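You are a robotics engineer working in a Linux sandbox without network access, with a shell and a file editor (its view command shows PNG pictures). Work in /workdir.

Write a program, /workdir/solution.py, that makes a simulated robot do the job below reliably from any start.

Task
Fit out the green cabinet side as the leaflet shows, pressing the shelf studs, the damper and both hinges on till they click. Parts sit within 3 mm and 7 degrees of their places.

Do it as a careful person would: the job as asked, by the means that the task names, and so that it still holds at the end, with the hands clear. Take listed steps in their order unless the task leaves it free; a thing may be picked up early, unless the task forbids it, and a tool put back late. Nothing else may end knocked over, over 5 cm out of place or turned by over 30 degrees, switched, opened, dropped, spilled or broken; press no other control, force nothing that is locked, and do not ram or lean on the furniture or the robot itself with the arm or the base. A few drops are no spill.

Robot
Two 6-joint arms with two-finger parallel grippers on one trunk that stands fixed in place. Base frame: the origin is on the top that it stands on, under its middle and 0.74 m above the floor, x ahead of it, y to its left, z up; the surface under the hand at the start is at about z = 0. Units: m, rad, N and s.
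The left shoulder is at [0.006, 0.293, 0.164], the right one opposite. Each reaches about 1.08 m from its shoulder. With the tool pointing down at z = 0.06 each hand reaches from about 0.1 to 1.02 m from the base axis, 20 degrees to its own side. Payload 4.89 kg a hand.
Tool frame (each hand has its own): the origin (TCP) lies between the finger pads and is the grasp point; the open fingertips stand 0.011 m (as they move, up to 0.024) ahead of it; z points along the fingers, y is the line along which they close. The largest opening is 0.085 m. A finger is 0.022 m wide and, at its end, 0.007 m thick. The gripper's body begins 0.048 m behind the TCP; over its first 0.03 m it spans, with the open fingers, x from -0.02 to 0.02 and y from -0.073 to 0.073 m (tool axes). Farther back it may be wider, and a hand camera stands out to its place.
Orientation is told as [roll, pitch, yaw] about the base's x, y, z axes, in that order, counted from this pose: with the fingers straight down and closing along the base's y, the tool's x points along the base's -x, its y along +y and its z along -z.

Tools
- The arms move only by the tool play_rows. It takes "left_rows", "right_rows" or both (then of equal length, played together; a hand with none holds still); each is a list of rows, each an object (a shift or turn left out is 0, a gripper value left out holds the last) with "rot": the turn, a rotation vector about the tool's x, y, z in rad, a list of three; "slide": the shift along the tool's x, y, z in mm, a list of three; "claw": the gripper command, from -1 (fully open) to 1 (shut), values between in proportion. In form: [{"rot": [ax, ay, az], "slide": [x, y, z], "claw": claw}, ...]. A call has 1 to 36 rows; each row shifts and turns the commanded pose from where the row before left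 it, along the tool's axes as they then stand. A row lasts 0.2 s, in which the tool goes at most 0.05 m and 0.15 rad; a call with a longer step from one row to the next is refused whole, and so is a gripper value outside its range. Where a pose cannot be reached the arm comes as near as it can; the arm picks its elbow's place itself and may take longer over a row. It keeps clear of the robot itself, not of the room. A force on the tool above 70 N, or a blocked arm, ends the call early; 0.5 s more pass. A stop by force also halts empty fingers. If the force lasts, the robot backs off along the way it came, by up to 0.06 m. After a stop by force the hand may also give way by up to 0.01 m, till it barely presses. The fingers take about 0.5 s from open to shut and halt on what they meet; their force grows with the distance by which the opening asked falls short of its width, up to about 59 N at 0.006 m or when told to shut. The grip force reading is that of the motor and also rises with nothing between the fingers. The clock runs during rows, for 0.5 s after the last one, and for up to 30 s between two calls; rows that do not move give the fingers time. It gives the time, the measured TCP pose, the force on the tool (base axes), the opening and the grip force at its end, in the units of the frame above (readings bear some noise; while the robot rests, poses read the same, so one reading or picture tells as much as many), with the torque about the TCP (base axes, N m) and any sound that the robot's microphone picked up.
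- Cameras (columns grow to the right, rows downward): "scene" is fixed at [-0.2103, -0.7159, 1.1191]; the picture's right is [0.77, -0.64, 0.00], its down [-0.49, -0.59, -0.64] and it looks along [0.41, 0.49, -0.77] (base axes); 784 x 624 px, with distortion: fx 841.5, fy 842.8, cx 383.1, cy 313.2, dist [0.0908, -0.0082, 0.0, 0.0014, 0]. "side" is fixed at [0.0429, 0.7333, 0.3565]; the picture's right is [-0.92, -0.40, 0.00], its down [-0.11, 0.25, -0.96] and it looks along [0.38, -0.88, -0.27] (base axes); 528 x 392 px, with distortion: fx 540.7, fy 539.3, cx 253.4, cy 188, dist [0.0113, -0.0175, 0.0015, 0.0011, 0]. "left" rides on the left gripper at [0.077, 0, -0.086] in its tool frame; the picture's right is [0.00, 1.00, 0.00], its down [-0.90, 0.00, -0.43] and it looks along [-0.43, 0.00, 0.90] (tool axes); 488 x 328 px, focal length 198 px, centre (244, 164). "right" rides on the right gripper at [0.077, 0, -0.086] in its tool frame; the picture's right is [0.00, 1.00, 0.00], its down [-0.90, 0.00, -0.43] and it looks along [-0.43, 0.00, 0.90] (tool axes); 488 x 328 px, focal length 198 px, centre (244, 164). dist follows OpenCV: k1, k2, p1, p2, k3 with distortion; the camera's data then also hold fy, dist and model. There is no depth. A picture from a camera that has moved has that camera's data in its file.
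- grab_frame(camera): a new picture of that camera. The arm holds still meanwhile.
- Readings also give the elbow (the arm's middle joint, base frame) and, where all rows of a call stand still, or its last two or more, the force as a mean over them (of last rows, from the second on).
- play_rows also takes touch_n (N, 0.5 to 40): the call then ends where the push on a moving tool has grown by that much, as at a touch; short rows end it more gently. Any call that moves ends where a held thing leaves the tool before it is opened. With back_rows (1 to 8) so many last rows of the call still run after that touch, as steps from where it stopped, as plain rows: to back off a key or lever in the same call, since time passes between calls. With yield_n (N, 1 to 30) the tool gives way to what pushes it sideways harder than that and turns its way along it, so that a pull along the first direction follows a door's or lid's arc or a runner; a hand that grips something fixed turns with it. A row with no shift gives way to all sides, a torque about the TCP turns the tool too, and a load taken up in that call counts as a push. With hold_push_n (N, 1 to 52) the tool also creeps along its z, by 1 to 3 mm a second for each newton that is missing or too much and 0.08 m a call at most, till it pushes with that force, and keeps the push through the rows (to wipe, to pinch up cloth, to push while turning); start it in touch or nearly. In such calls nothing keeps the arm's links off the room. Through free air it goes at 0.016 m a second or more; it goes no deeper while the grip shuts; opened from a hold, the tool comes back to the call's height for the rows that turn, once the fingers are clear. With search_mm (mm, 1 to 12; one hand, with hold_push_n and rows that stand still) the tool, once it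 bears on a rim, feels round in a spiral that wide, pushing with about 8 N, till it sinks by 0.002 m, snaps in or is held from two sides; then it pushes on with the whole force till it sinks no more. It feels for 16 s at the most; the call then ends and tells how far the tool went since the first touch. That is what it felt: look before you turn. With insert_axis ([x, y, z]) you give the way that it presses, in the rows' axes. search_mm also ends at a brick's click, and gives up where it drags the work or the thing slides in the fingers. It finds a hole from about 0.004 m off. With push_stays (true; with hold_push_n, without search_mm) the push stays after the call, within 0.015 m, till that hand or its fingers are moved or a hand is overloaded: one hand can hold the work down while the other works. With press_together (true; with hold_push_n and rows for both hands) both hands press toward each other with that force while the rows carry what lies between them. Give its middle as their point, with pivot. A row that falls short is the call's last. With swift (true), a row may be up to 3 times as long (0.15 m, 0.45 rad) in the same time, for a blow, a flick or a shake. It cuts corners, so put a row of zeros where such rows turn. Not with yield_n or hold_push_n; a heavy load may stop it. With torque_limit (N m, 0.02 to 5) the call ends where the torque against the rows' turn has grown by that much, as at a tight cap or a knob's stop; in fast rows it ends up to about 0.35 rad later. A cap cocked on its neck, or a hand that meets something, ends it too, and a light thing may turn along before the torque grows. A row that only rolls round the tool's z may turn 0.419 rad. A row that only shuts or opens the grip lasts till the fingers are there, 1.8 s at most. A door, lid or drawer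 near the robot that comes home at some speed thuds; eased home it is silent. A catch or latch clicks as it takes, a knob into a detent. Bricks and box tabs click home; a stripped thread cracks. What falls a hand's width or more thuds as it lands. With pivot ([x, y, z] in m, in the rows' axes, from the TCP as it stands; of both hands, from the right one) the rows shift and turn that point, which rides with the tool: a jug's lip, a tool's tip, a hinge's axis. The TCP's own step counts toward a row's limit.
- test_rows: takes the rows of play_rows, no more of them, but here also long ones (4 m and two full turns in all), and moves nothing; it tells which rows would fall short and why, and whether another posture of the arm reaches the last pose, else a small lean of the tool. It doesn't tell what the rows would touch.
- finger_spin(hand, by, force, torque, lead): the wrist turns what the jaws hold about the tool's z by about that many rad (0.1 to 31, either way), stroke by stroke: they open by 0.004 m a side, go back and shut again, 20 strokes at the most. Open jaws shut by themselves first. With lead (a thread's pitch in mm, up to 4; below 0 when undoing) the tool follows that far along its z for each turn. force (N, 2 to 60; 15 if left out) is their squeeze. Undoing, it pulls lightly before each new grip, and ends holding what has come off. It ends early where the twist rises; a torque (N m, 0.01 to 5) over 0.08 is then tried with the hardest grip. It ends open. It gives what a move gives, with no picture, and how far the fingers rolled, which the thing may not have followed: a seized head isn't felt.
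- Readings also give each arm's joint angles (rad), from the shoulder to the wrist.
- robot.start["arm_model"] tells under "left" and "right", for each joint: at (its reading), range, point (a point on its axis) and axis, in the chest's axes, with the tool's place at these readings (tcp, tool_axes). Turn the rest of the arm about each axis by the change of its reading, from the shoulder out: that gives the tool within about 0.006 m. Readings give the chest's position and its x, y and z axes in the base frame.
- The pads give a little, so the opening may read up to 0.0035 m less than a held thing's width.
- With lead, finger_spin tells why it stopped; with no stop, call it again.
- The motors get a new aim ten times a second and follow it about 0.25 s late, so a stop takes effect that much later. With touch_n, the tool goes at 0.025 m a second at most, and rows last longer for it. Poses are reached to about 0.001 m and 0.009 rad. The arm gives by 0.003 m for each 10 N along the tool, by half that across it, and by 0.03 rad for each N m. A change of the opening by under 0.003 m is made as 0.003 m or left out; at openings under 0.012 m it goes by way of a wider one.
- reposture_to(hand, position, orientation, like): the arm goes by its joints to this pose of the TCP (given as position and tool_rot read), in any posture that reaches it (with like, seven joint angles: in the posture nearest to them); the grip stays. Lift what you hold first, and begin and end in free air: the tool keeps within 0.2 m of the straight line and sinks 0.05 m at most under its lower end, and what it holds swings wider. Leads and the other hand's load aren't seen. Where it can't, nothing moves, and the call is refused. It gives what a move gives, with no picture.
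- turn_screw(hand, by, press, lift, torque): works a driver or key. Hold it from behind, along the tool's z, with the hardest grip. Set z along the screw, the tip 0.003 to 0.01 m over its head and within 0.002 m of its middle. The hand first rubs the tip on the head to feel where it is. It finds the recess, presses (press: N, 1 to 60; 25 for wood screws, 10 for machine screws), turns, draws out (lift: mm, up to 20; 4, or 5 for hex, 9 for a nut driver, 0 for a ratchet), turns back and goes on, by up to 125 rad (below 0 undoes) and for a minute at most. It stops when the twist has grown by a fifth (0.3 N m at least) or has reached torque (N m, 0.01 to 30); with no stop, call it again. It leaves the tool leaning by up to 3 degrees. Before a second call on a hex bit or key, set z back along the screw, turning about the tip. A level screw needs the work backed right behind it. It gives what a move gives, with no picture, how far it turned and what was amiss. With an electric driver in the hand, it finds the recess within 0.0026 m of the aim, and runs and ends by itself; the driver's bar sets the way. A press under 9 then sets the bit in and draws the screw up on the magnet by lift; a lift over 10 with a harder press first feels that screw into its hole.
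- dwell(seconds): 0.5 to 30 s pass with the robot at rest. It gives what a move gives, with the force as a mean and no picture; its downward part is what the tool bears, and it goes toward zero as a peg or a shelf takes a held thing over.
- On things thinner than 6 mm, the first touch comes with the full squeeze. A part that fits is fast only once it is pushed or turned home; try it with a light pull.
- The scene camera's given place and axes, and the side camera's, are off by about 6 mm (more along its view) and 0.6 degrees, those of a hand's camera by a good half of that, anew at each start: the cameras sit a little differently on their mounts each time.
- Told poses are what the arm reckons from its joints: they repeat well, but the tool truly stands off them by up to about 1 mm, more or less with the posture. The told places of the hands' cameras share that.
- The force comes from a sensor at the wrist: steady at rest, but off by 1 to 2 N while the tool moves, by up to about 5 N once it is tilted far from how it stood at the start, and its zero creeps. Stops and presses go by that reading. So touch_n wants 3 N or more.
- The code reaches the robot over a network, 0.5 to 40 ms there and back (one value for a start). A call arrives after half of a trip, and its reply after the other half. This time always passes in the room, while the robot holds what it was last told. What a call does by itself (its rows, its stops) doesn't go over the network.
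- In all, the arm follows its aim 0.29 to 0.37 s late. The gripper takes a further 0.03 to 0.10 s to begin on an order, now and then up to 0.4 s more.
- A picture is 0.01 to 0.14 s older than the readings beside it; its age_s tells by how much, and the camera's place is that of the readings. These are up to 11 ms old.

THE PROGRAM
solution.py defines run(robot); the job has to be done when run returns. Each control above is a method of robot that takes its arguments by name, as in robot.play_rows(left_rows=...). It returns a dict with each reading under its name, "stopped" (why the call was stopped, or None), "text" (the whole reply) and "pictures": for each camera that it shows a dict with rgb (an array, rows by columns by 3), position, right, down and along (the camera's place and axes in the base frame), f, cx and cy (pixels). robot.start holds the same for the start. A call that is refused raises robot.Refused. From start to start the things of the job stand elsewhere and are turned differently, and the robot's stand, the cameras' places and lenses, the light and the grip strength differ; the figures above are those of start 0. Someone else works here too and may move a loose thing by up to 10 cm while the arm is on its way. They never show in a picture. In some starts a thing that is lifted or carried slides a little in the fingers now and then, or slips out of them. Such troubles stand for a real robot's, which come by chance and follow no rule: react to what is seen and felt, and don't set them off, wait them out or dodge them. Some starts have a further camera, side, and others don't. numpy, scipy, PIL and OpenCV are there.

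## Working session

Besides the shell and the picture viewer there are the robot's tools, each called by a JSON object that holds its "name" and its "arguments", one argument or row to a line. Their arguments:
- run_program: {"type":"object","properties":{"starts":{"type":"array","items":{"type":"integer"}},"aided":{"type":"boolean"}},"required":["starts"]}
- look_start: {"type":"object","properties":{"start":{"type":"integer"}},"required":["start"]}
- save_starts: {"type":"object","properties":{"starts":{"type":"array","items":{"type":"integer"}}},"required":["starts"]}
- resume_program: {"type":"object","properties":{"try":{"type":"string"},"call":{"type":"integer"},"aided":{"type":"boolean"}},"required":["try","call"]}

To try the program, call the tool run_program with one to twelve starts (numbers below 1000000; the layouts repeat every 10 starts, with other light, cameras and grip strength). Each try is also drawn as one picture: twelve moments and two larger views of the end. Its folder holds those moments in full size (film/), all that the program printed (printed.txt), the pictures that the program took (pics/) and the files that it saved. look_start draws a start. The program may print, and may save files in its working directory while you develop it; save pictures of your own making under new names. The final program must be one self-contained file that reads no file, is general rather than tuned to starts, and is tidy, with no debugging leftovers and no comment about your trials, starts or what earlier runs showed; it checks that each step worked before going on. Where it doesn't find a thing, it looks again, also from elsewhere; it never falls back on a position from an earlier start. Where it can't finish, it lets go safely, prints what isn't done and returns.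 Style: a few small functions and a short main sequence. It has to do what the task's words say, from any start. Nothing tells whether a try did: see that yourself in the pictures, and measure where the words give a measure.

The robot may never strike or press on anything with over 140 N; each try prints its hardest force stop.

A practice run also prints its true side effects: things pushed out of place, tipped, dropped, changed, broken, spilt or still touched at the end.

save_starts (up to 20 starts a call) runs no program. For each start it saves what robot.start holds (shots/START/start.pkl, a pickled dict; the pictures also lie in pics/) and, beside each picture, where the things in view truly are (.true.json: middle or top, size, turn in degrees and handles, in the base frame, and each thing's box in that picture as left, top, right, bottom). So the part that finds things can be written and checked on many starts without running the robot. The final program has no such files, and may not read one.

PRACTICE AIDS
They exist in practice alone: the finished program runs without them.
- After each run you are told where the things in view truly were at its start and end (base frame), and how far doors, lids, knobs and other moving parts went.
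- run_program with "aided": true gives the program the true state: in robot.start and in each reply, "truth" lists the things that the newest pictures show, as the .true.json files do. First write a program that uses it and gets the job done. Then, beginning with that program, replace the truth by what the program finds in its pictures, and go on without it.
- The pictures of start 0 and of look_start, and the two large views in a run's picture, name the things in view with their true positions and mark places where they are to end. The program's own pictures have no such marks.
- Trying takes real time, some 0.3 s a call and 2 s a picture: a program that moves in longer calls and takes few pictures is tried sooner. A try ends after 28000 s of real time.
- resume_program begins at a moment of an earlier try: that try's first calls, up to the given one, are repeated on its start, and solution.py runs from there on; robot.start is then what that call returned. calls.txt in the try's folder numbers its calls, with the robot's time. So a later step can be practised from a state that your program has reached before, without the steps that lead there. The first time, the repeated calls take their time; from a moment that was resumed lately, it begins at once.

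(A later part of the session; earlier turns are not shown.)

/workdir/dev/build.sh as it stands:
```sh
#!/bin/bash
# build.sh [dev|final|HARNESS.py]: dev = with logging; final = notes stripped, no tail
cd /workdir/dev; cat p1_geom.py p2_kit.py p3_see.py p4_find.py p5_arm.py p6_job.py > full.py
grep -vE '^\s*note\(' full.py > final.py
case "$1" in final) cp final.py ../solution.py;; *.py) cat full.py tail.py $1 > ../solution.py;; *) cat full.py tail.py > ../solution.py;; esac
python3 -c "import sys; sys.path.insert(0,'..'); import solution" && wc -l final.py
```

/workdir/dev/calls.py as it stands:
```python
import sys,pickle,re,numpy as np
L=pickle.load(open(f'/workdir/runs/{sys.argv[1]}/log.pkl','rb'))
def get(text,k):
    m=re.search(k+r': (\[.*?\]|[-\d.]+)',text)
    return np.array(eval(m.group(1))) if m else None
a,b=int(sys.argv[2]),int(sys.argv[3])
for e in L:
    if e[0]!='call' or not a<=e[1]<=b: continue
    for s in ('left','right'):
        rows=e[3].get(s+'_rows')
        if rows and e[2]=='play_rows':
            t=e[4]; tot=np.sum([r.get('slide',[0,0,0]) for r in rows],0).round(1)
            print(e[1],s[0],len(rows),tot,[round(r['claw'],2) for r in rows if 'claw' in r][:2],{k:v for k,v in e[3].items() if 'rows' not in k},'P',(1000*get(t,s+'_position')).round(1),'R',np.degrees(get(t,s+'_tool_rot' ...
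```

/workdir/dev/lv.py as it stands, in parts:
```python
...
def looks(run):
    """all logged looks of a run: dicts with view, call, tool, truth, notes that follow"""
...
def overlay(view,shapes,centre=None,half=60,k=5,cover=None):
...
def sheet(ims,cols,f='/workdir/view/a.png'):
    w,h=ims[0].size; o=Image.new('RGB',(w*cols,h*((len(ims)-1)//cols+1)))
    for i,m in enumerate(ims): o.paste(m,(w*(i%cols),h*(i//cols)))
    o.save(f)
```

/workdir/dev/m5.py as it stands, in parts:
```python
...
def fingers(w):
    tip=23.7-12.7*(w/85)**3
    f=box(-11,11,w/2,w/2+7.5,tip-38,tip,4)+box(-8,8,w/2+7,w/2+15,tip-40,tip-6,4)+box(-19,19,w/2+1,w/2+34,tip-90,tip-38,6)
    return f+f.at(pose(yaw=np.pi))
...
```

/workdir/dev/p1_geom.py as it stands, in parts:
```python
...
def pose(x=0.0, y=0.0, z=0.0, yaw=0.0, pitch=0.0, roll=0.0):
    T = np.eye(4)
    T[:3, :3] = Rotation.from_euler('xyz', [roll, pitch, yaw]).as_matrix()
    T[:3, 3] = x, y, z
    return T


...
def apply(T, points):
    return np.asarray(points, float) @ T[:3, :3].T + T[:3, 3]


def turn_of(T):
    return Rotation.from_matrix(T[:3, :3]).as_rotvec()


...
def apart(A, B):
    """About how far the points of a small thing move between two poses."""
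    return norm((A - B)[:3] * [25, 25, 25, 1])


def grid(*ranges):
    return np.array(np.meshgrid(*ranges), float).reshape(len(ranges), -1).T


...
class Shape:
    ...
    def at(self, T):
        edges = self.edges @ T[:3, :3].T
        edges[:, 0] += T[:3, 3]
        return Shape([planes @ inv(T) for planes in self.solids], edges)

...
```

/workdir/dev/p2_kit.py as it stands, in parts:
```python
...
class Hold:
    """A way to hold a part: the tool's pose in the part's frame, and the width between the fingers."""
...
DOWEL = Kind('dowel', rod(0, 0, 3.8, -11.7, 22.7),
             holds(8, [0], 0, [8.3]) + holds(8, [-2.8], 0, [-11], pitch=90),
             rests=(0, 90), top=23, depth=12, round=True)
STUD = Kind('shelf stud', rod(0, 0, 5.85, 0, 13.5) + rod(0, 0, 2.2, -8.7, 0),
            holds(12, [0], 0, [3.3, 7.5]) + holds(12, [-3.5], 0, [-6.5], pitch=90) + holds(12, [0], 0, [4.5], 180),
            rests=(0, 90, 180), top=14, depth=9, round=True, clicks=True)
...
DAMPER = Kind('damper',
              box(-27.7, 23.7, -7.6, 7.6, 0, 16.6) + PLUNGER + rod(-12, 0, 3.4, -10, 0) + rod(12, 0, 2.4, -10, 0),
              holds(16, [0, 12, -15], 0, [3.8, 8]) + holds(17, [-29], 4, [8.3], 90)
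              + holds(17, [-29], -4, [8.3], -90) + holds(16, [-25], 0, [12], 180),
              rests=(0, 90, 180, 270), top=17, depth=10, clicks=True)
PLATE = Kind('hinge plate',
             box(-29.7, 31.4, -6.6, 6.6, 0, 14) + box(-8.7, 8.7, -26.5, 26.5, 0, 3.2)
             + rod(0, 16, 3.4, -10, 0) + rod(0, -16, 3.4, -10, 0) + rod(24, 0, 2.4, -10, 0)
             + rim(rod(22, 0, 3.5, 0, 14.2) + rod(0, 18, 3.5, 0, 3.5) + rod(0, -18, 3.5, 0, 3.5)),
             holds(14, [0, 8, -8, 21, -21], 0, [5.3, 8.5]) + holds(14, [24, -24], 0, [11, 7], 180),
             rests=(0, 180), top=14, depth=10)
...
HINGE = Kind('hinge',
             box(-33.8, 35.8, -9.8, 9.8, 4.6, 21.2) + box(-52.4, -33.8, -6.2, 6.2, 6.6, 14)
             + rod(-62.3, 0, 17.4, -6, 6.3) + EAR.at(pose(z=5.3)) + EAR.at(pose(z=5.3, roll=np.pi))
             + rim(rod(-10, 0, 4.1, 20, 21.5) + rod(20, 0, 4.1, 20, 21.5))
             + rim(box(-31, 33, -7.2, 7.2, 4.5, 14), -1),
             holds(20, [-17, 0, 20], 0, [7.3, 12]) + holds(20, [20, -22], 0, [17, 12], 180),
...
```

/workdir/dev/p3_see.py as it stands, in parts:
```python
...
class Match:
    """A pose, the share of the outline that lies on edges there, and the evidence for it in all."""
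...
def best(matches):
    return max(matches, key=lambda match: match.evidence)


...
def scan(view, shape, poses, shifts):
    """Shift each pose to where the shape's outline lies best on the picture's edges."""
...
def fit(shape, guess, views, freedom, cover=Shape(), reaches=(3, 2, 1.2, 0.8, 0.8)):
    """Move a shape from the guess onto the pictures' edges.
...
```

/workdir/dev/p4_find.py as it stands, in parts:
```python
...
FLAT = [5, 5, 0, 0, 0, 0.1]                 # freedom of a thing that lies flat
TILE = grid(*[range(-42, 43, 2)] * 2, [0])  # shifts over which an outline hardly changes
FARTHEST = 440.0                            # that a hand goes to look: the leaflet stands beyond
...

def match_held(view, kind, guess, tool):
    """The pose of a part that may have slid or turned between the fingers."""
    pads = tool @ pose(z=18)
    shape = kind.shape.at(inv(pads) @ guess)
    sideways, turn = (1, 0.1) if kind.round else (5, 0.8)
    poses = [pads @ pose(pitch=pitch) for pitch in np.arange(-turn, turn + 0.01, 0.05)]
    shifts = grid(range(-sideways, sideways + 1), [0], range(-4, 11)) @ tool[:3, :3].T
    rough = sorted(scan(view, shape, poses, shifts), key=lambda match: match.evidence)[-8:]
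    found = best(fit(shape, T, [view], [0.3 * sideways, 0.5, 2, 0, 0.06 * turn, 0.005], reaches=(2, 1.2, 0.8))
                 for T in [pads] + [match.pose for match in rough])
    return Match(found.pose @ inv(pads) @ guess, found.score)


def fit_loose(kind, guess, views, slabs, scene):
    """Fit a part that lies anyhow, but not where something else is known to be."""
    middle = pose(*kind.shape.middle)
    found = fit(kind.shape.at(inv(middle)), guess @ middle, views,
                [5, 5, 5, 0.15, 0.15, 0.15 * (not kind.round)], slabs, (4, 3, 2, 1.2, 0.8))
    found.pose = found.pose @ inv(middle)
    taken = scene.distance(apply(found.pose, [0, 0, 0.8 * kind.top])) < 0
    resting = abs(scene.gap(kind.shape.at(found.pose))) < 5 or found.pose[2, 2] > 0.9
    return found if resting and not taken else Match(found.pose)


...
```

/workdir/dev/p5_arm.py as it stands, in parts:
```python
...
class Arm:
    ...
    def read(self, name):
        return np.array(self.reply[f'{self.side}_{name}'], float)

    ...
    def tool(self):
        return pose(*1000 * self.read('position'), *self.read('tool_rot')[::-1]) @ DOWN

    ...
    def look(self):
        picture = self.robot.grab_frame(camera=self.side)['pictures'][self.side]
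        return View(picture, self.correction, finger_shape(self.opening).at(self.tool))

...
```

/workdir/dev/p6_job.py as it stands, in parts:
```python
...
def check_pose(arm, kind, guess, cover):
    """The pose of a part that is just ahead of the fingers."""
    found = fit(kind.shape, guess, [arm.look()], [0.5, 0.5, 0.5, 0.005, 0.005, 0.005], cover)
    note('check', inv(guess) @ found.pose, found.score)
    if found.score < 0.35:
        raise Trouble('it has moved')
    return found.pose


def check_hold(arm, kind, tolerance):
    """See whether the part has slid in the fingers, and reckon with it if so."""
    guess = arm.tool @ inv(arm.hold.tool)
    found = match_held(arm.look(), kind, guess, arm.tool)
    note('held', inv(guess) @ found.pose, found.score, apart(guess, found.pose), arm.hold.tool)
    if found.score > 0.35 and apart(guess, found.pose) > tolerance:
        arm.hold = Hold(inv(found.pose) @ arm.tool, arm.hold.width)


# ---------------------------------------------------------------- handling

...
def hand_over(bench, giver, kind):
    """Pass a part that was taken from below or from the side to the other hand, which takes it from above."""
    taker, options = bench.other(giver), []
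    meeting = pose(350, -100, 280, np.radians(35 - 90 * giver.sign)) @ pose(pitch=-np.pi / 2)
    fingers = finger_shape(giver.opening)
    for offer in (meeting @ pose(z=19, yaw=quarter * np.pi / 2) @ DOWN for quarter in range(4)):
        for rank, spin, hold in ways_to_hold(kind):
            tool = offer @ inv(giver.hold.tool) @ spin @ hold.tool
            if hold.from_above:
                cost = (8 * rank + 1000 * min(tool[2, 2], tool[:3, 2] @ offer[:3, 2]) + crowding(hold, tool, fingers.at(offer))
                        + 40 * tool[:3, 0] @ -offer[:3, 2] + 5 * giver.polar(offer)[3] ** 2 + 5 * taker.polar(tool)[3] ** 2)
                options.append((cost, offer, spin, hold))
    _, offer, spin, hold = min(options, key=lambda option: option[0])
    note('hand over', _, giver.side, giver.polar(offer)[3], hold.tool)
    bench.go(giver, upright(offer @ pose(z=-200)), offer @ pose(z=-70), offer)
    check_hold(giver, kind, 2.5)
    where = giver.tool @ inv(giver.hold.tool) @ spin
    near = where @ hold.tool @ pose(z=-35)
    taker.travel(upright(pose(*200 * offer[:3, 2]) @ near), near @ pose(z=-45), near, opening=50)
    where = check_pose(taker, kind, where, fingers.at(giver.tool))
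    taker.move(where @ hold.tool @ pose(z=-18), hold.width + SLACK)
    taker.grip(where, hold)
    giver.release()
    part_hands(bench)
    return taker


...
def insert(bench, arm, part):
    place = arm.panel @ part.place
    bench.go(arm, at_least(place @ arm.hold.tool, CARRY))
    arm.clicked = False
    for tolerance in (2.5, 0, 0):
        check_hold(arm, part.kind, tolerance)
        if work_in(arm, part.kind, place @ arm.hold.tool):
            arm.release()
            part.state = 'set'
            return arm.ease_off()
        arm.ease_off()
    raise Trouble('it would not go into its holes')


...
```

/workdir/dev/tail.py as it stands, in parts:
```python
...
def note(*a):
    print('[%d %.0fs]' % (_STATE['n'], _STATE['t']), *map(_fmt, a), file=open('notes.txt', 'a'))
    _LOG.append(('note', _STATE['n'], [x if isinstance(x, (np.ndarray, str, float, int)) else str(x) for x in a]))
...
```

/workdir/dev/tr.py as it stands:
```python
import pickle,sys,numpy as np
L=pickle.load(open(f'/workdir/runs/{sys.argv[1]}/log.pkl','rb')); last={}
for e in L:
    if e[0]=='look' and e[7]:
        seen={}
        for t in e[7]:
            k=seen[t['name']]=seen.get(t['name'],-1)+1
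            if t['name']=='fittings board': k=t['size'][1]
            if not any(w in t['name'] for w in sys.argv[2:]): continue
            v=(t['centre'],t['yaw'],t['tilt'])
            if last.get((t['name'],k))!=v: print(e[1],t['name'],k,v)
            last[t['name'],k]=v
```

```bash
cd /workdir/dev; cat > t5.py <<'E'
from lv import *
KN={k.name:k for k in (DOWEL,STUD,DAMPER,PLATE,HINGE)}
ims=[]
for run in ('011_start8','012_start29'):
    for k in looks(run):
        for nt in k['notes']:
            if nt[0]=='=====': kind=KN[nt[1]]
            if nt[0]=='in hand' and nt[1]=='over':
                g=k['tool']@nt[4]; v=k['make']()
                ims.append(overlay(v,[kind.shape.at(g)],apply(g,[0,0,5]),45,3))
sheet(ims,6)
E
python3 t5.py
```

```text
(no output)
```

View /workdir/view/a.png

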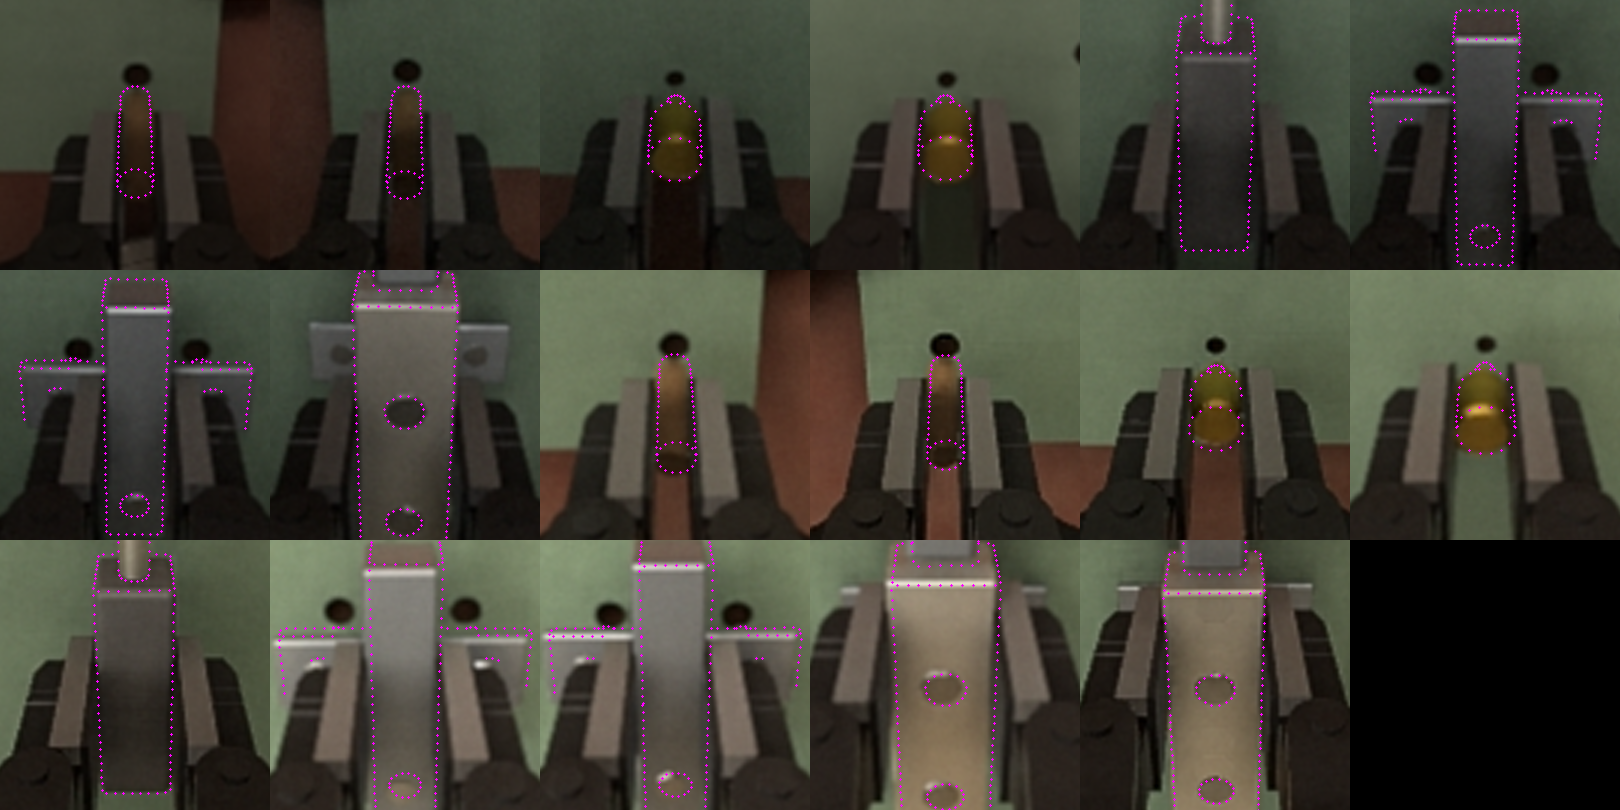

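```bash
cd /workdir/dev; cat > t6.py <<'E'
from lv import *
KN={k.name:k for k in (DOWEL,STUD,DAMPER,PLATE,HINGE)}
H={}
for d in sorted(glob.glob('/workdir/runs/008*')+glob.glob('/workdir/runs/01[12]*')):
    for k in looks(d.split('/')[-1]):
        for nt in k['notes']:
            if nt[0]=='=====': kind=KN[nt[1]]
            if nt[0]=='in hand' and nt[1]=='over':
                g=k['tool']@nt[4]; v=k['make'](); m=match_held(v,kind,g,k['tool'])
                s=fit(kind.shape,g,[v],[0.4,0.4,0.4,0,0.005,0.005],reaches=(2,1.2,0.8))
                H.setdefault(kind.name,[]).append((s.score,m.score-s.score,apart(g,s.pose)))
                if m.score-s.score>0.12 or (d[-2:],k['call']) in (('t6',231),('29',101),('31',176)): print(d[-7:],k['call'],kind.name,(inv(g)@m.pose)[:3,3].round(1),np.degrees(turn_of(inv(g)@m.pose))[1].round(1),'%.2f vs %.2f'%(m.score,s.score),(inv(g)@s.pose)[:3,3].round(1),np.degrees(turn_of(inv(g)@s.pose))[1].round(1))
for k,v in H.items(): print(k,np.percentile(v,[0,10,50,90,100],axis=0).T.round(2).tolist())
E
python3 t6.py
```

```text
_start1 44 dowel [ 1.6  0.7 -5.5] -5.7 0.72 vs 0.58 [-0.1  0.4 -0.1] -0.0
_start1 100 shelf stud [ 0.4  0.5 -0.6] -2.9 0.66 vs 0.46 [-0.1  0.1 -0.1] -0.0
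_start1 126 shelf stud [ 0.9  0.3 -0.4] -5.7 0.69 vs 0.56 [-0.1  0.1 -0.1] -0.0
_start1 242 hinge [ 2.8  1.  -1.7] -21.2 0.74 vs 0.21 [0.1 0.3 0.1] 0.1
start10 100 shelf stud [ 1.5  0.2 -2.3] -2.9 0.79 vs 0.54 [-0.1  0.  -0.2] -0.1
start10 125 shelf stud [ 0.5 -0.5  0.1] -2.9 0.84 vs 0.70 [ 0.1 -0.5 -0. ] -0.0
_start3 106 shelf stud [ 1.5  0.3 -1.7] -2.9 0.78 vs 0.64 [-0.2  0.2 -0.2] -0.1
_start3 133 shelf stud [ 1.4  0.6 -1.9] -2.9 0.86 vs 0.70 [-0.   0.6 -0.1] -0.0
_start4 125 shelf stud [ 0.5  0.3 -0.6] -2.9 0.78 vs 0.63 [-0.1  0.3 -0.2] -0.1
_start6 100 shelf stud [ 1.5 -0.4 -0.6] -2.9 0.78 vs 0.60 [ 0.2 -0.1  0.1] -0.0
_start6 231 hinge [ 1.  -0.3 -1.2] -3.1 0.66 vs 0.49 [ 0.  -0.3 -0.4] -0.5
_start9 123 shelf stud [ 1.9 -0.7 -1.8] -5.7 0.85 vs 0.45 [-0.1 -0.3 -0.1] -0.0
start20 73 dowel [ 1.7 -0.3 -1.8] -2.9 0.77 vs 0.63 [-0.  -0.3 -0.1] -0.0
start20 108 shelf stud [ 1.5  0.  -1.2] -2.9 0.79 vs 0.65 [ 0.1 -0.  -0. ] -0.0
start21 74 dowel [-0.2  0.9  2. ] -2.9 0.81 vs 0.45 [ 0.1 -0.3  0.1] 0.0
start22 124 shelf stud [ 1.5  0.5 -1.1] -2.9 0.77 vs 0.58 [0.1 0.1 0. ] -0.0
start23 101 shelf stud [ 1.5 -0.1 -0.7] -2.9 0.70 vs 0.57 [ 0.3 -0.1  0.1] -0.0
start24 103 shelf stud [ 0.9 -0.  -0.3] -5.7 0.71 vs 0.58 [ 0.1  0.  -0. ] -0.0
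start24 126 shelf stud [0.5 0.5 0. ] -2.9 0.85 vs 0.70 [ 0.   0.4 -0. ] -0.0
start25 103 shelf stud [ 0.5 -0.  -0.2] -2.9 0.79 vs 0.64 [-0.  -0.  -0.1] -0.1
start25 128 shelf stud [ 1.9 -0.7 -0.6] -5.7 0.82 vs 0.45 [ 0.3 -0.   0.2] -0.0
start26 100 shelf stud [ 1.5  0.3 -2.1] -2.9 0.74 vs 0.60 [-0.2  0.1 -0.2] -0.1
start26 124 shelf stud [ 1.5 -0.4 -0.9] -2.9 0.79 vs 0.65 [ 0.1 -0.3  0.1] -0.0
start26 197 hinge plate [1.5 0.  0.1] 0.4 0.72 vs 0.59 [0.2 0.  0.1] -0.1
start27 104 shelf stud [ 1.5 -0.7 -1.2] -2.9 0.81 vs 0.56 [ 0.1 -0.5  0. ] -0.0
start27 131 shelf stud [ 1.5 -0.8 -0.7] -2.9 0.76 vs 0.46 [ 0.2 -0.3  0.1] 0.0
start28 100 shelf stud [ 0.5 -0.3 -0.4] -2.9 0.81 vs 0.69 [-0.1 -0.3 -0.1] -0.0
start29 101 shelf stud [-0.5  0.3 -1.1] -2.9 0.82 vs 0.65 [-0.2  0.3 -0.2] 0.0
start29 125 shelf stud [ 1.5 -0.8 -1.4] -2.9 0.74 vs 0.48 [ 0.  -0.3 -0. ] -0.0
start31 45 dowel [ 1.7 -0.4 -0.5] -2.8 0.69 vs 0.56 [ 0.1 -0.3  0.1] 0.0
start31 99 shelf stud [ 1.9 -0.1 -1.1] -5.7 0.77 vs 0.62 [0.1 0.  0. ] -0.0
start31 122 shelf stud [ 0.5 -0.2 -0.5] -2.9 0.71 vs 0.58 [-0.1 -0.  -0.2] -0.1
start31 176 hinge plate [ 0.4 -0.4 -1.4] 1.8 0.82 vs 0.77 [ 1.  -0.4 -0.5] 0.2
start31 195 hinge plate [ 1.1 -0.3  0.7] 0.6 0.72 vs 0.60 [ 0.2 -0.3  0.3] -0.1
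start31 242 hinge [ 2.7 -0.4  7.2] -23.8 0.76 vs 0.25 [ 0.1  0.1 -0.1] -0.0
dowel [[0.42, 0.51, 0.64, 0.75, 0.8], [-0.01, 0.0, 0.05, 0.12, 0.36], [0.07, 0.12, 0.32, 0.56, 0.79]]
shelf stud [[0.39, 0.47, 0.6, 0.7, 0.72], [0.02, 0.07, 0.13, 0.25, 0.4], [0.04, 0.08, 0.25, 0.37, 0.57]]
damper [[0.57, 0.59, 0.64, 0.67, 0.72], [-0.01, -0.0, 0.01, 0.02, 0.05], [0.14, 0.15, 0.33, 0.54, 0.87]]
hinge plate [[0.56, 0.59, 0.64, 0.73, 0.8], [0.0, 0.01, 0.05, 0.1, 0.13], [0.22, 0.37, 0.71, 1.02, 1.48]]
hinge [[0.21, 0.62, 0.67, 0.71, 0.77], [-0.0, 0.0, 0.01, 0.04, 0.53], [0.15, 0.24, 0.39, 0.86, 1.35]]
```

```bash
cd /workdir/dev; python3 - <<'E'
import re
s=open('p4_find.py').read()
a=s.index('def match_held'); b=s.index('def fit_loose')
s=s[:a]+'''def match_held(view, kind, guess, tool):
    """The pose of a part that may have slid or turned between the fingers."""
    pads = tool @ pose(z=18)
    shape = kind.shape.at(inv(pads) @ guess)
    poses = [pads @ pose(pitch=pitch) for pitch in np.linspace(-0.8, 0.8, 33)]
    shifts = grid(range(-5, 6), [0], range(-4, 11)) @ tool[:3, :3].T
    rough = sorted(scan(view, shape, poses, shifts), key=lambda match: match.evidence)[-8:]
    found = best(fit(shape, T, [view], [1.5, 0.5, 2, 0, 0.05, 0.005], reaches=(2, 1.2, 0.8))
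                 for T in [pads] + [match.pose for match in rough])
    return Match(found.pose @ inv(pads) @ guess, found.score)


'''+s[b:]
s=s.replace("TILE = grid","TIGHT = [0.5, 0.5, 0.5, 0.005, 0.005, 0.005]\nTILE = grid")
open('p4_find.py','w').write(s)
s=open('p6_job.py').read()
a=s.index('def check_hold'); b=s.index('# ---------------------------------------------------------------- handling')
s=s[:a]+'''def check_hold(arm, kind, margin=0.15):
    """Reckon with a slide in the fingers if the picture shows one; round parts are too small for that."""
    if kind.round:
        return
    view, guess = arm.look(), arm.tool @ inv(arm.hold.tool)
    unmoved, found = fit(kind.shape, guess, [view], TIGHT), match_held(view, kind, guess, arm.tool)
    note('held', inv(guess) @ found.pose, found.score, unmoved.score, arm.hold.tool)
    if found.score > max(0.4, unmoved.score + margin):
        arm.hold = Hold(inv(found.pose) @ arm.tool, arm.hold.width)


'''+s[b:]
s=s.replace("[arm.look()], [0.5, 0.5, 0.5, 0.005, 0.005, 0.005], cover)","[arm.look()], TIGHT, cover)")
s=s.replace("check_hold(giver, kind, 2.5)","check_hold(giver, kind)")
s=s.replace("for tolerance in (2.5, 0, 0):\n        check_hold(arm, part.kind, tolerance)","for margin in (0.15, 0.05, 0.05):\n        check_hold(arm, part.kind, margin)")
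open('p6_job.py','w').write(s)
E
./build.sh
```

```text
1028 final.py
```

{"name": "run_program", "arguments": {
  "starts": [3,8,20,21,25,31,1,6],
  "aided": true
}}

```text
start 3: the program ran to its end; ended at 386 s after 242 calls; force stops 0; side effects: none; picture: runs/015_start3/film.png
truly, at the start (base frame, m): hinge plate middle [0.169, 0.199, 0.018], turned -85.0 degrees; beech dowel middle [0.245, 0.189, 0.022], turned -85.0 degrees; hinge plate middle [0.278, -0.332, 0.018], turned -87.0 degrees; beech dowel middle [0.351, -0.312, 0.022], turned -87.0 degrees; cabinet hinge middle [0.191, 0.281, 0.03], turned -85.0 degrees; shelf stud middle [0.242, 0.231, 0.019], turned -85.0 degrees; cabinet hinge middle [0.311, -0.41, 0.03], turned -87.0 degrees; shelf stud middle [0.354, -0.354, 0.019], turned -87.0 degrees; door damper middle [0.4, -0.329, 0.02], turned -87.0 degrees; leaflet middle [0.652, -0.17, 0.133], turned -99.0 degrees; screw box middle [0.68, -0.64, 0.024], turned -73.0 degrees; fittings board middle [0.342, -0.362, 0.018], turned -87.0 degrees
truly, at the end (base frame, m): hinge plate middle [0.288, 0.025, 0.02], turned -90.0 degrees; beech dowel middle [0.407, 0.068, 0.024], turned -91.0 degrees; hinge plate middle [0.288, -0.185, 0.02], turned -90.0 degrees; beech dowel middle [0.407, -0.228, 0.023], turned -60.0 degrees; cabinet hinge middle [0.265, 0.025, 0.026], turned -90.0 degrees; shelf stud middle [0.295, -0.028, 0.021], turned -90.0 degrees; cabinet hinge middle [0.265, -0.185, 0.026], turned -90.0 degrees; shelf stud middle [0.407, -0.028, 0.021], turned -121.0 degrees; door damper middle [0.278, -0.11, 0.022], turned -90.0 degrees; fittings board middle [0.342, -0.362, 0.018], turned -87.0 degrees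; screw box middle [0.68, -0.64, 0.024], turned -73.0 degrees
All parts are mounted.
real 296 cpu 16

start 8: the program ran to its end; ended at 340 s after 242 calls; force stops 0; side effects: none; picture: runs/015_start8/film.png
truly, at the start (base frame, m): hinge plate middle [0.211, 0.233, 0.018], turned -90.0 degrees; beech dowel middle [0.286, 0.217, 0.022], turned -90.0 degrees; hinge plate middle [0.309, -0.402, 0.018], turned -86.0 degrees; beech dowel middle [0.383, -0.381, 0.022], turned -86.0 degrees; cabinet hinge middle [0.24, 0.313, 0.03], turned -90.0 degrees; shelf stud middle [0.286, 0.259, 0.019], turned -90.0 degrees; cabinet hinge middle [0.344, -0.48, 0.03], turned -86.0 degrees; shelf stud middle [0.386, -0.423, 0.019], turned -86.0 degrees; door damper middle [0.432, -0.398, 0.02], turned -86.0 degrees; leaflet middle [0.629, -0.068, 0.133], turned -71.0 degrees; fittings board middle [0.374, -0.431, 0.018], turned -86.0 degrees; screw box middle [0.68, -0.64, 0.024], turned -73.0 degrees
truly, at the end (base frame, m): hinge plate middle [0.211, 0.234, 0.018], turned -90.0 degrees; beech dowel middle [0.407, 0.068, 0.024], turned -45.0 degrees; hinge plate middle [0.309, -0.402, 0.018], turned -86.0 degrees; beech dowel middle [0.373, -0.08, 0.022], turned -90.0 degrees; cabinet hinge middle [0.241, 0.315, 0.03], turned -90.0 degrees; shelf stud middle [0.286, 0.26, 0.019], turned -90.0 degrees; cabinet hinge middle [0.344, -0.48, 0.03], turned -86.0 degrees; shelf stud middle [0.386, -0.423, 0.019], turned -86.0 degrees; door damper middle [0.432, -0.398, 0.02], turned -86.0 degrees; fittings board middle [0.374, -0.431, 0.018], turned -86.0 degrees; screw box middle [0.68, -0.64, 0.024], turned -73.0 degrees
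mount the dowel from the right board - it slipped out of the fingers
mount the dowel from the right board - it has moved
mount the dowel from the right board - the right arm fell short
mount the dowel from the right board - it has moved
mount the dowel from the right board - it has moved
mount the dowel from the right board - it has moved
mount the dowel from the right board - something was in the way of the fingers
Not mounted: the dowel from the right board, the shelf stud from the right board, the shelf stud from the left board, the damper from the right board, the hinge plate from the right board, the hinge plate from the left board, the hinge from the left board, the hinge from the right board
real 264 cpu 41

start 20: the program ran to its end; ended at 393 s after 263 calls; force stops 0; side effects: none; picture: runs/015_start20/film.png
truly, at the start (base frame, m): hinge plate middle [0.357, 0.182, 0.018], turned -62.0 degrees; beech dowel middle [0.431, 0.203, 0.022], turned -62.0 degrees; hinge plate middle [0.344, -0.398, 0.018], turned -84.0 degrees; beech dowel middle [0.417, -0.373, 0.022], turned -84.0 degrees; cabinet hinge middle [0.345, 0.266, 0.03], turned -62.0 degrees; shelf stud middle [0.411, 0.24, 0.019], turned -62.0 degrees; cabinet hinge middle [0.382, -0.474, 0.03], turned -84.0 degrees; shelf stud middle [0.421, -0.415, 0.019], turned -84.0 degrees; door damper middle [0.466, -0.388, 0.02], turned -84.0 degrees; leaflet middle [0.659, -0.049, 0.133], turned -92.0 degrees; screw box middle [0.68, -0.64, 0.024], turned -73.0 degrees; fittings board middle [0.41, -0.425, 0.018], turned -84.0 degrees; fittings board middle [0.369, 0.227, 0.018], turned -62.0 degrees
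truly, at the end (base frame, m): hinge plate middle [0.288, 0.025, 0.02], turned -90.0 degrees; beech dowel middle [0.408, 0.067, 0.024], turned -61.0 degrees; hinge plate middle [0.288, -0.185, 0.02], turned -90.0 degrees; beech dowel middle [0.407, -0.228, 0.024], turned -60.0 degrees; cabinet hinge middle [0.265, 0.025, 0.026], turned -90.0 degrees; shelf stud middle [0.295, -0.028, 0.021], turned -60.0 degrees; cabinet hinge middle [0.265, -0.185, 0.026], turned -90.0 degrees; shelf stud middle [0.407, -0.028, 0.021], turned -122.0 degrees; door damper middle [0.278, -0.11, 0.022], turned -90.0 degrees; fittings board middle [0.41, -0.425, 0.018], turned -83.0 degrees; screw box middle [0.68, -0.64, 0.024], turned -73.0 degrees
mount the hinge from the right board - it slipped out of the fingers
All parts are mounted.
real 310 cpu 26

start 21: the program ran to its end; ended at 377 s after 233 calls; force stops 0; side effects: none; picture: runs/015_start21/film.png
truly, at the start (base frame, m): hinge plate middle [0.225, 0.229, 0.018], turned -83.0 degrees; beech dowel middle [0.301, 0.223, 0.022], turned -83.0 degrees; hinge plate middle [0.174, -0.339, 0.018], turned -86.0 degrees; beech dowel middle [0.248, -0.318, 0.022], turned -86.0 degrees; cabinet hinge middle [0.243, 0.312, 0.03], turned -83.0 degrees; shelf stud middle [0.296, 0.264, 0.019], turned -83.0 degrees; cabinet hinge middle [0.209, -0.417, 0.03], turned -86.0 degrees; shelf stud middle [0.251, -0.36, 0.019], turned -86.0 degrees; door damper middle [0.297, -0.335, 0.02], turned -86.0 degrees; leaflet middle [0.628, -0.017, 0.133], turned -84.0 degrees; screw box middle [0.68, -0.64, 0.024], turned -73.0 degrees
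truly, at the end (base frame, m): hinge plate middle [0.288, 0.025, 0.02], turned -90.0 degrees; beech dowel middle [0.407, 0.068, 0.023], turned -90.0 degrees; hinge plate middle [0.288, -0.185, 0.02], turned -90.0 degrees; beech dowel middle [0.408, -0.229, 0.024], turned -59.0 degrees; cabinet hinge middle [0.265, 0.025, 0.026], turned -90.0 degrees; shelf stud middle [0.295, -0.028, 0.021], turned -112.0 degrees; cabinet hinge middle [0.265, -0.185, 0.026], turned -90.0 degrees; shelf stud middle [0.407, -0.028, 0.021], turned -120.0 degrees; door damper middle [0.279, -0.11, 0.022], turned -90.0 degrees; fittings board middle [0.24, -0.368, 0.018], turned -86.0 degrees; screw box middle [0.68, -0.64, 0.024], turned -73.0 degrees
All parts are mounted.
real 286 cpu 15

start 25: the program ran to its end; ended at 492 s after 279 calls; force stops 0; side effects: none; picture: runs/015_start25/film.png
truly, at the start (base frame, m): hinge plate middle [0.146, 0.149, 0.018], turned -57.0 degrees; beech dowel middle [0.218, 0.176, 0.022], turned -57.0 degrees; hinge plate middle [0.262, -0.423, 0.018], turned -73.0 degrees; beech dowel middle [0.329, -0.386, 0.022], turned -73.0 degrees; cabinet hinge middle [0.128, 0.232, 0.03], turned -57.0 degrees; shelf stud middle [0.196, 0.212, 0.019], turned -57.0 degrees; cabinet hinge middle [0.313, -0.492, 0.03], turned -73.0 degrees; shelf stud middle [0.341, -0.427, 0.019], turned -73.0 degrees; door damper middle [0.38, -0.392, 0.02], turned -73.0 degrees; leaflet middle [0.644, -0.059, 0.133], turned -86.0 degrees
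truly, at the end (base frame, m): hinge plate middle [0.288, 0.025, 0.02], turned -90.0 degrees; beech dowel middle [0.408, 0.067, 0.024], turned -57.0 degrees; hinge plate middle [0.288, -0.185, 0.02], turned -90.0 degrees; beech dowel middle [0.407, -0.228, 0.024], turned -60.0 degrees; cabinet hinge middle [0.265, 0.025, 0.026], turned -90.0 degrees; shelf stud middle [0.295, -0.028, 0.021], turned -60.0 degrees; cabinet hinge middle [0.265, -0.185, 0.026], turned -90.0 degrees; shelf stud middle [0.407, -0.028, 0.021], turned -122.0 degrees; door damper middle [0.279, -0.11, 0.022], turned -90.0 degrees; fittings board middle [0.332, -0.438, 0.018], turned -73.0 degrees; screw box middle [0.68, -0.64, 0.024], turned -73.0 degrees
mount the hinge plate from the right board - it slipped out of the fingers
All parts are mounted.
real 368 cpu 24

start 31: the program ran to its end; ended at 398 s after 237 calls; force stops 0; side effects: none; picture: runs/015_start31/film.png
truly, at the start (base frame, m): hinge plate middle [0.225, 0.229, 0.018], turned -83.0 degrees; beech dowel middle [0.301, 0.223, 0.022], turned -83.0 degrees; hinge plate middle [0.174, -0.339, 0.018], turned -86.0 degrees; beech dowel middle [0.248, -0.318, 0.022], turned -86.0 degrees; cabinet hinge middle [0.243, 0.312, 0.03], turned -83.0 degrees; shelf stud middle [0.296, 0.264, 0.019], turned -83.0 degrees; cabinet hinge middle [0.209, -0.417, 0.03], turned -86.0 degrees; shelf stud middle [0.251, -0.36, 0.019], turned -86.0 degrees; door damper middle [0.297, -0.335, 0.02], turned -86.0 degrees; leaflet middle [0.628, -0.017, 0.133], turned -84.0 degrees; screw box middle [0.68, -0.64, 0.024], turned -73.0 degrees
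truly, at the end (base frame, m): hinge plate middle [0.288, 0.025, 0.02], turned -90.0 degrees; beech dowel middle [0.407, 0.068, 0.023], turned -90.0 degrees; hinge plate middle [0.288, -0.185, 0.02], turned -90.0 degrees; beech dowel middle [0.407, -0.228, 0.024], turned -60.0 degrees; cabinet hinge middle [0.265, 0.025, 0.026], turned -90.0 degrees; shelf stud middle [0.295, -0.028, 0.021], turned -113.0 degrees; cabinet hinge middle [0.265, -0.185, 0.026], turned -90.0 degrees; shelf stud middle [0.407, -0.028, 0.021], turned -121.0 degrees; door damper middle [0.279, -0.11, 0.022], turned -90.0 degrees; fittings board middle [0.24, -0.369, 0.018], turned -86.0 degrees; screw box middle [0.68, -0.64, 0.024], turned -73.0 degrees
All parts are mounted.
real 295 cpu 15

start 1: the program ran to its end; ended at 388 s after 243 calls; force stops 0; side effects: none; picture: runs/015_start1/film.png
truly, at the start (base frame, m): hinge plate middle [0.225, 0.229, 0.018], turned -83.0 degrees; beech dowel middle [0.301, 0.223, 0.022], turned -83.0 degrees; hinge plate middle [0.174, -0.339, 0.018], turned -86.0 degrees; beech dowel middle [0.248, -0.318, 0.022], turned -86.0 degrees; cabinet hinge middle [0.243, 0.312, 0.03], turned -83.0 degrees; shelf stud middle [0.296, 0.264, 0.019], turned -83.0 degrees; cabinet hinge middle [0.209, -0.417, 0.03], turned -86.0 degrees; shelf stud middle [0.251, -0.36, 0.019], turned -86.0 degrees; door damper middle [0.297, -0.335, 0.02], turned -86.0 degrees; leaflet middle [0.628, -0.017, 0.133], turned -84.0 degrees; screw box middle [0.68, -0.64, 0.024], turned -73.0 degrees
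truly, at the end (base frame, m): hinge plate middle [0.288, 0.025, 0.02], turned -90.0 degrees; beech dowel middle [0.407, 0.068, 0.024], turned -90.0 degrees; hinge plate middle [0.288, -0.185, 0.02], turned -90.0 degrees; beech dowel middle [0.408, -0.229, 0.024], turned -60.0 degrees; cabinet hinge middle [0.265, 0.025, 0.026], turned -90.0 degrees; shelf stud middle [0.295, -0.028, 0.021], turned -90.0 degrees; cabinet hinge middle [0.265, -0.185, 0.026], turned -90.0 degrees; shelf stud middle [0.407, -0.028, 0.021], turned -120.0 degrees; door damper middle [0.279, -0.11, 0.022], turned -90.0 degrees; fittings board middle [0.24, -0.368, 0.018], turned -86.0 degrees; screw box middle [0.68, -0.64, 0.024], turned -73.0 degrees
All parts are mounted.
real 299 cpu 16

start 6: the program ran to its end; ended at 381 s after 232 calls; force stops 0; side effects: none; picture: runs/015_start6/film.png
truly, at the start (base frame, m): hinge plate middle [0.116, 0.192, 0.018], turned -112.0 degrees; beech dowel middle [0.18, 0.15, 0.022], turned -112.0 degrees; hinge plate middle [0.301, -0.357, 0.018], turned -71.0 degrees; beech dowel middle [0.366, -0.317, 0.022], turned -71.0 degrees; cabinet hinge middle [0.172, 0.256, 0.03], turned -112.0 degrees; shelf stud middle [0.195, 0.189, 0.019], turned -112.0 degrees; cabinet hinge middle [0.355, -0.422, 0.03], turned -71.0 degrees; shelf stud middle [0.38, -0.356, 0.019], turned -71.0 degrees; door damper middle [0.418, -0.32, 0.02], turned -71.0 degrees; leaflet middle [0.639, -0.098, 0.133], turned -97.0 degrees; screw box middle [0.68, -0.64, 0.024], turned -73.0 degrees; fittings board middle [0.371, -0.368, 0.018], turned -71.0 degrees
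truly, at the end (base frame, m): hinge plate middle [0.288, 0.025, 0.02], turned -90.0 degrees; beech dowel middle [0.408, 0.068, 0.024], turned -105.0 degrees; hinge plate middle [0.288, -0.185, 0.02], turned -90.0 degrees; beech dowel middle [0.407, -0.228, 0.024], turned -59.0 degrees; cabinet hinge middle [0.265, 0.025, 0.026], turned -90.0 degrees; shelf stud middle [0.295, -0.028, 0.021], turned -104.0 degrees; cabinet hinge middle [0.265, -0.185, 0.026], turned -90.0 degrees; shelf stud middle [0.407, -0.028, 0.021], turned -120.0 degrees; door damper middle [0.279, -0.11, 0.022], turned -90.0 degrees; fittings board middle [0.371, -0.368, 0.018], turned -71.0 degrees; screw box middle [0.68, -0.64, 0.024], turned -73.0 degrees
All parts are mounted.
real 288 cpu 16
```

```bash
cd /workdir; cut -c1-230 runs/015_start8/notes.txt | sed -n 14,90p; python3 dev/tr.py 015_start8 dowel
```

```text
[62 98s] ===== the dowel from the right board waiting
[62 98s] grasp (4.54 right [0.0, 0.0, 32.0] r[0.0, 180.0, 0.0])
[65 104s] seat [-0.1, 0.0, 0.0] r[0.0, 0.0, -0.2] 0.67 [-0.2, -0.6, 0.0] r[0.0, 0.0, 0.0] 0.62
[70 112s] TROUBLE it slipped out of the fingers
[72 114s] ===== the dowel from the right board loose
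[76 117s] guess [382.9, -369.8, 15.6] r[-0.4, -11.5, 9.0] 0.40 7.30
[76 117s] guess [383.0, -370.0, 15.3] r[15.4, -3.1, -152.3] 0.40 7.23
[76 117s] guess [382.9, -369.8, 15.6] r[-14.2, -5.3, 143.4] 0.40 7.07
[80 121s] guess [419.0, -226.9, 22.5] r[-7.0, 1.4, 161.9] 0.59 24.23
[86 128s] found [422.3, -226.8, 23.0] r[-5.9, -0.2, 163.0] 0.45 19.20
[86 128s] guess [418.8, -226.9, 22.6] r[-2.8, -3.9, 27.0] 0.59 24.20
[92 132s] found [431.6, -226.7, 27.0] r[-9.0, -30.9, 30.9] 0.62 50.52
[92 132s] grasp (61.69 right [0.0, 0.0, 32.0] r[0.0, 180.0, 0.0])
[94 135s] check [0.0, -0.0, 0.0] r[-0.0, 0.0, -0.0] 0.26
[94 135s] TROUBLE it has moved
[96 137s] ===== the dowel from the right board loose
[100 140s] guess [415.1, -226.3, 20.4] r[5.4, -10.4, 71.8] 0.51 17.56
[106 146s] found [414.4, -226.6, 22.2] r[81.9, 58.7, 82.5] 0.78 83.42
[106 146s] grasp (99.62 right [20.9, 0.0, -11.0] r[127.3, -0.0, -127.3])
[108 148s] check [-0.1, -0.0, -0.1] r[0.0, -0.0, -0.0] 0.78
[113 155s] hand over -1025.37 right 1.71 [0.0, 0.0, 32.0] r[0.0, 180.0, 0.0]
[114 161s] TROUBLE the right arm fell short
[121 180s] ===== the dowel from the right board loose
[126 190s] guess [509.9, -22.0, 10.3] r[95.0, 21.2, 18.7] 0.57 27.28
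[132 196s] found [511.6, -20.5, 8.6] r[-33.9, 125.1, -89.6] 0.61 53.53
[132 196s] grasp (87.62 left [20.9, 0.0, -11.0] r[127.3, -0.0, -127.3])
[134 200s] check [0.1, 0.0, 0.1] r[-0.0, -0.0, -0.0] 0.22
[134 200s] TROUBLE it has moved
[136 202s] ===== the dowel from the right board loose
[140 206s] guess [479.6, 80.4, 8.4] r[19.5, -117.8, -116.6] 0.60 34.05
[146 211s] found [479.2, 80.7, 8.4] r[14.2, -118.7, -114.0] 0.66 59.71
[146 211s] grasp (71.74 left [20.9, 0.0, -11.0] r[-0.0, -90.0, -0.0])
[148 215s] check [0.1, 1.0, -0.2] r[-0.0, 0.0, -0.0] 0.34
[148 215s] TROUBLE it has moved
[150 218s] ===== the dowel from the right board loose
[154 222s] guess [326.0, 188.8, 23.4] r[4.9, 8.7, 89.8] 0.73 49.67
[160 228s] found [319.1, 192.1, 18.0] r[6.9, -5.3, -90.8] 0.34 4.99
[160 228s] guess [326.0, 188.9, 23.2] r[11.6, 5.8, 161.5] 0.72 49.15
[166 232s] found [318.0, 193.2, 25.2] r[-16.3, -7.7, 164.1] 0.33 4.52
[166 232s] guess [326.0, 188.9, 23.2] r[-7.2, 6.2, -62.9] 0.72 49.14
[172 237s] found [317.9, 193.0, 21.4] r[-2.6, -14.8, -65.1] 0.35 8.06
[176 241s] guess [427.2, 87.4, 19.1] r[7.2, 3.4, -62.9] 0.53 10.54
[182 247s] found [429.4, 87.9, 4.0] r[-3.4, 9.4, -56.8] 0.40 10.30
[182 247s] guess [502.8, -135.3, 24.2] r[0.3, 2.9, 27.0] 0.65 9.69
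[189 257s] found [506.3, -136.4, 30.5] r[13.5, -1.0, -149.0] 0.31 1.03
[189 257s] guess [504.2, -136.1, 22.9] r[-1.3, 1.9, 0.0] 0.61 8.46
[195 262s] found [512.7, -131.1, 22.1] r[7.7, 0.9, -176.5] 0.30 -0.12
[200 271s] guess [320.6, 325.7, 15.0] r[90.6, 0.5, 0.5] 0.68 27.59
[206 276s] found [322.0, 321.1, 3.4] r[83.1, -5.8, 2.4] 0.67 31.93
[206 276s] grasp (444.69 left [20.9, 0.0, -11.0] r[-0.0, -90.0, -0.0])
[208 280s] check [0.0, 0.4, -0.2] r[0.0, 0.0, -0.0] 0.19
[208 280s] TROUBLE it has moved
[210 283s] ===== the dowel from the right board loose
[214 287s] guess [213.8, 339.1, 25.8] r[-0.9, 1.1, 117.0] 0.45 14.16
[222 308s] found [212.3, 343.7, 22.0] r[18.0, -10.6, 114.3] 0.41 15.28
[222 308s] guess [213.9, 339.1, 25.8] r[-0.7, -1.2, -108.0] 0.45 14.11
[228 313s] found [214.3, 345.0, 16.7] r[72.1, 70.3, 70.5] 0.51 25.19
[228 313s] grasp (389.14 right [20.9, 0.0, -11.0] r[127.3, -0.0, -127.3])
[230 317s] check [0.0, -0.2, -0.0] r[0.0, 0.0, 0.0] 0.55
[237 325s] TROUBLE something was in the way of the fingers
5 beech dowel 0 ([0.286, 0.217, 0.022], -90.0, 0)
5 beech dowel 1 ([0.383, -0.381, 0.022], -86.0, 0)
62 beech dowel 0 ([0.407, 0.068, 0.024], -45.0, 3)
74 beech dowel 1 ([0.42, -0.227, 0.022], -90.0, 90)
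124 beech dowel 1 ([0.373, -0.08, 0.022], -90.0, 90)
```

```bash
cd /workdir/dev; python3 calls.py 015_start8 112 121 | cut -c1-420; cat > t5.py <<'E'
from lv import *
K=looks('015_start8'); ims=[]
for k in K:
    if k['call'] in (76,80,126,132,146,154):
        v=k['make'](); S=[DOWEL.shape.at(n[1]) for n in k['notes'] if n[0] in('guess','found')]
        ims.append(overlay(v,S,None,k=2).resize((732,492)))
sheet(ims,2)
E
python3 t5.py
```

```text
112 r 1 [0 0 0] [1] {} P [ 403.1 -227.9   42.9] R [ 3.3 -0.7 -0.8] F [-0.4  0.1  0.2] M [-0.02 -0.07  0.  ] w 8.1 53.9 
113 r 6 [ -0.7   3.3 -57. ] [] {} P [ 402.4 -227.9  100.3] R [ 3.3 -0.7 -0.8] F [0.2 0.2 0.3] M [-0.03  0.02  0.  ] w 8.1 53.8 
114 r 31 [-88.3 -66.9 -35.9] [] {} P [ 403.  -175.1  279.6] R [ 13.  -86.1 111.9] F [-1.   3.2 -0.6] M [-0.07  0.03  0.1 ] w 8.1 53.8 
115 r 7 [  0.   0. -70.] [] {} P [ 442.8 -231.7  284.4] R [ 18.8 -85.8 106.1] F [-1.4  3.5 -0.5] M [-0.09  0.05  0.07] w 8.1 53.8 
116 r 12 [ 76.6  -1.8 -89.8] [] {} P [ 517.7 -338.1  293.3] R [-5.000e-01 -1.000e-01  1.238e+02] F [-0.3  0.3  0.3] M [-0.05 -0.05  0.  ] w 8.1 53.9 
117 l 2 [0. 0. 0.] [] {} P [344.4 611.1 301.2] R [ 0.1  0.1 56.9] F [0.3 0.5 0. ] M [-0.06  0.01  0.  ] w 60.8 0.0 
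118 r 16 [-147.3  188.7  176.1] [] {} P [356.8 -79.2 117.8] R [-0.2  0.3  0.1] F [-0.2 -0.2  0.4] M [ 0.03 -0.05  0.01] w 8.1 54.1 
119 r 33 [-0.5  0.4 97.8] [] {'touch_n': 7} P [356.4 -79.4  43. ] R [-0.2  0.1  0.1] F [0.1 0.1 1.2] M [ 0.01 -0.02  0.01] w 8.1 53.7 stopped in row 28 (right hand): the force on the tool changed by as much as was asked; the commanded pose now 
120 r 1 [0 0 0] [0.55] {} P [356.3 -79.5  42.9] R [-0.2  0.1  0.1] F [0.1 0.  0.2] M [0.   0.   0.01] w 19.6 0.1 
121 r 6 [  0.1  -0.2 -57.1] [] {} P [356.2 -79.8 100.3] R [-0.2  0.1  0.1] F [ 0.  -0.5  0.1] M [ 0.06 -0.02  0.  ] w 19.6 0.1 
```

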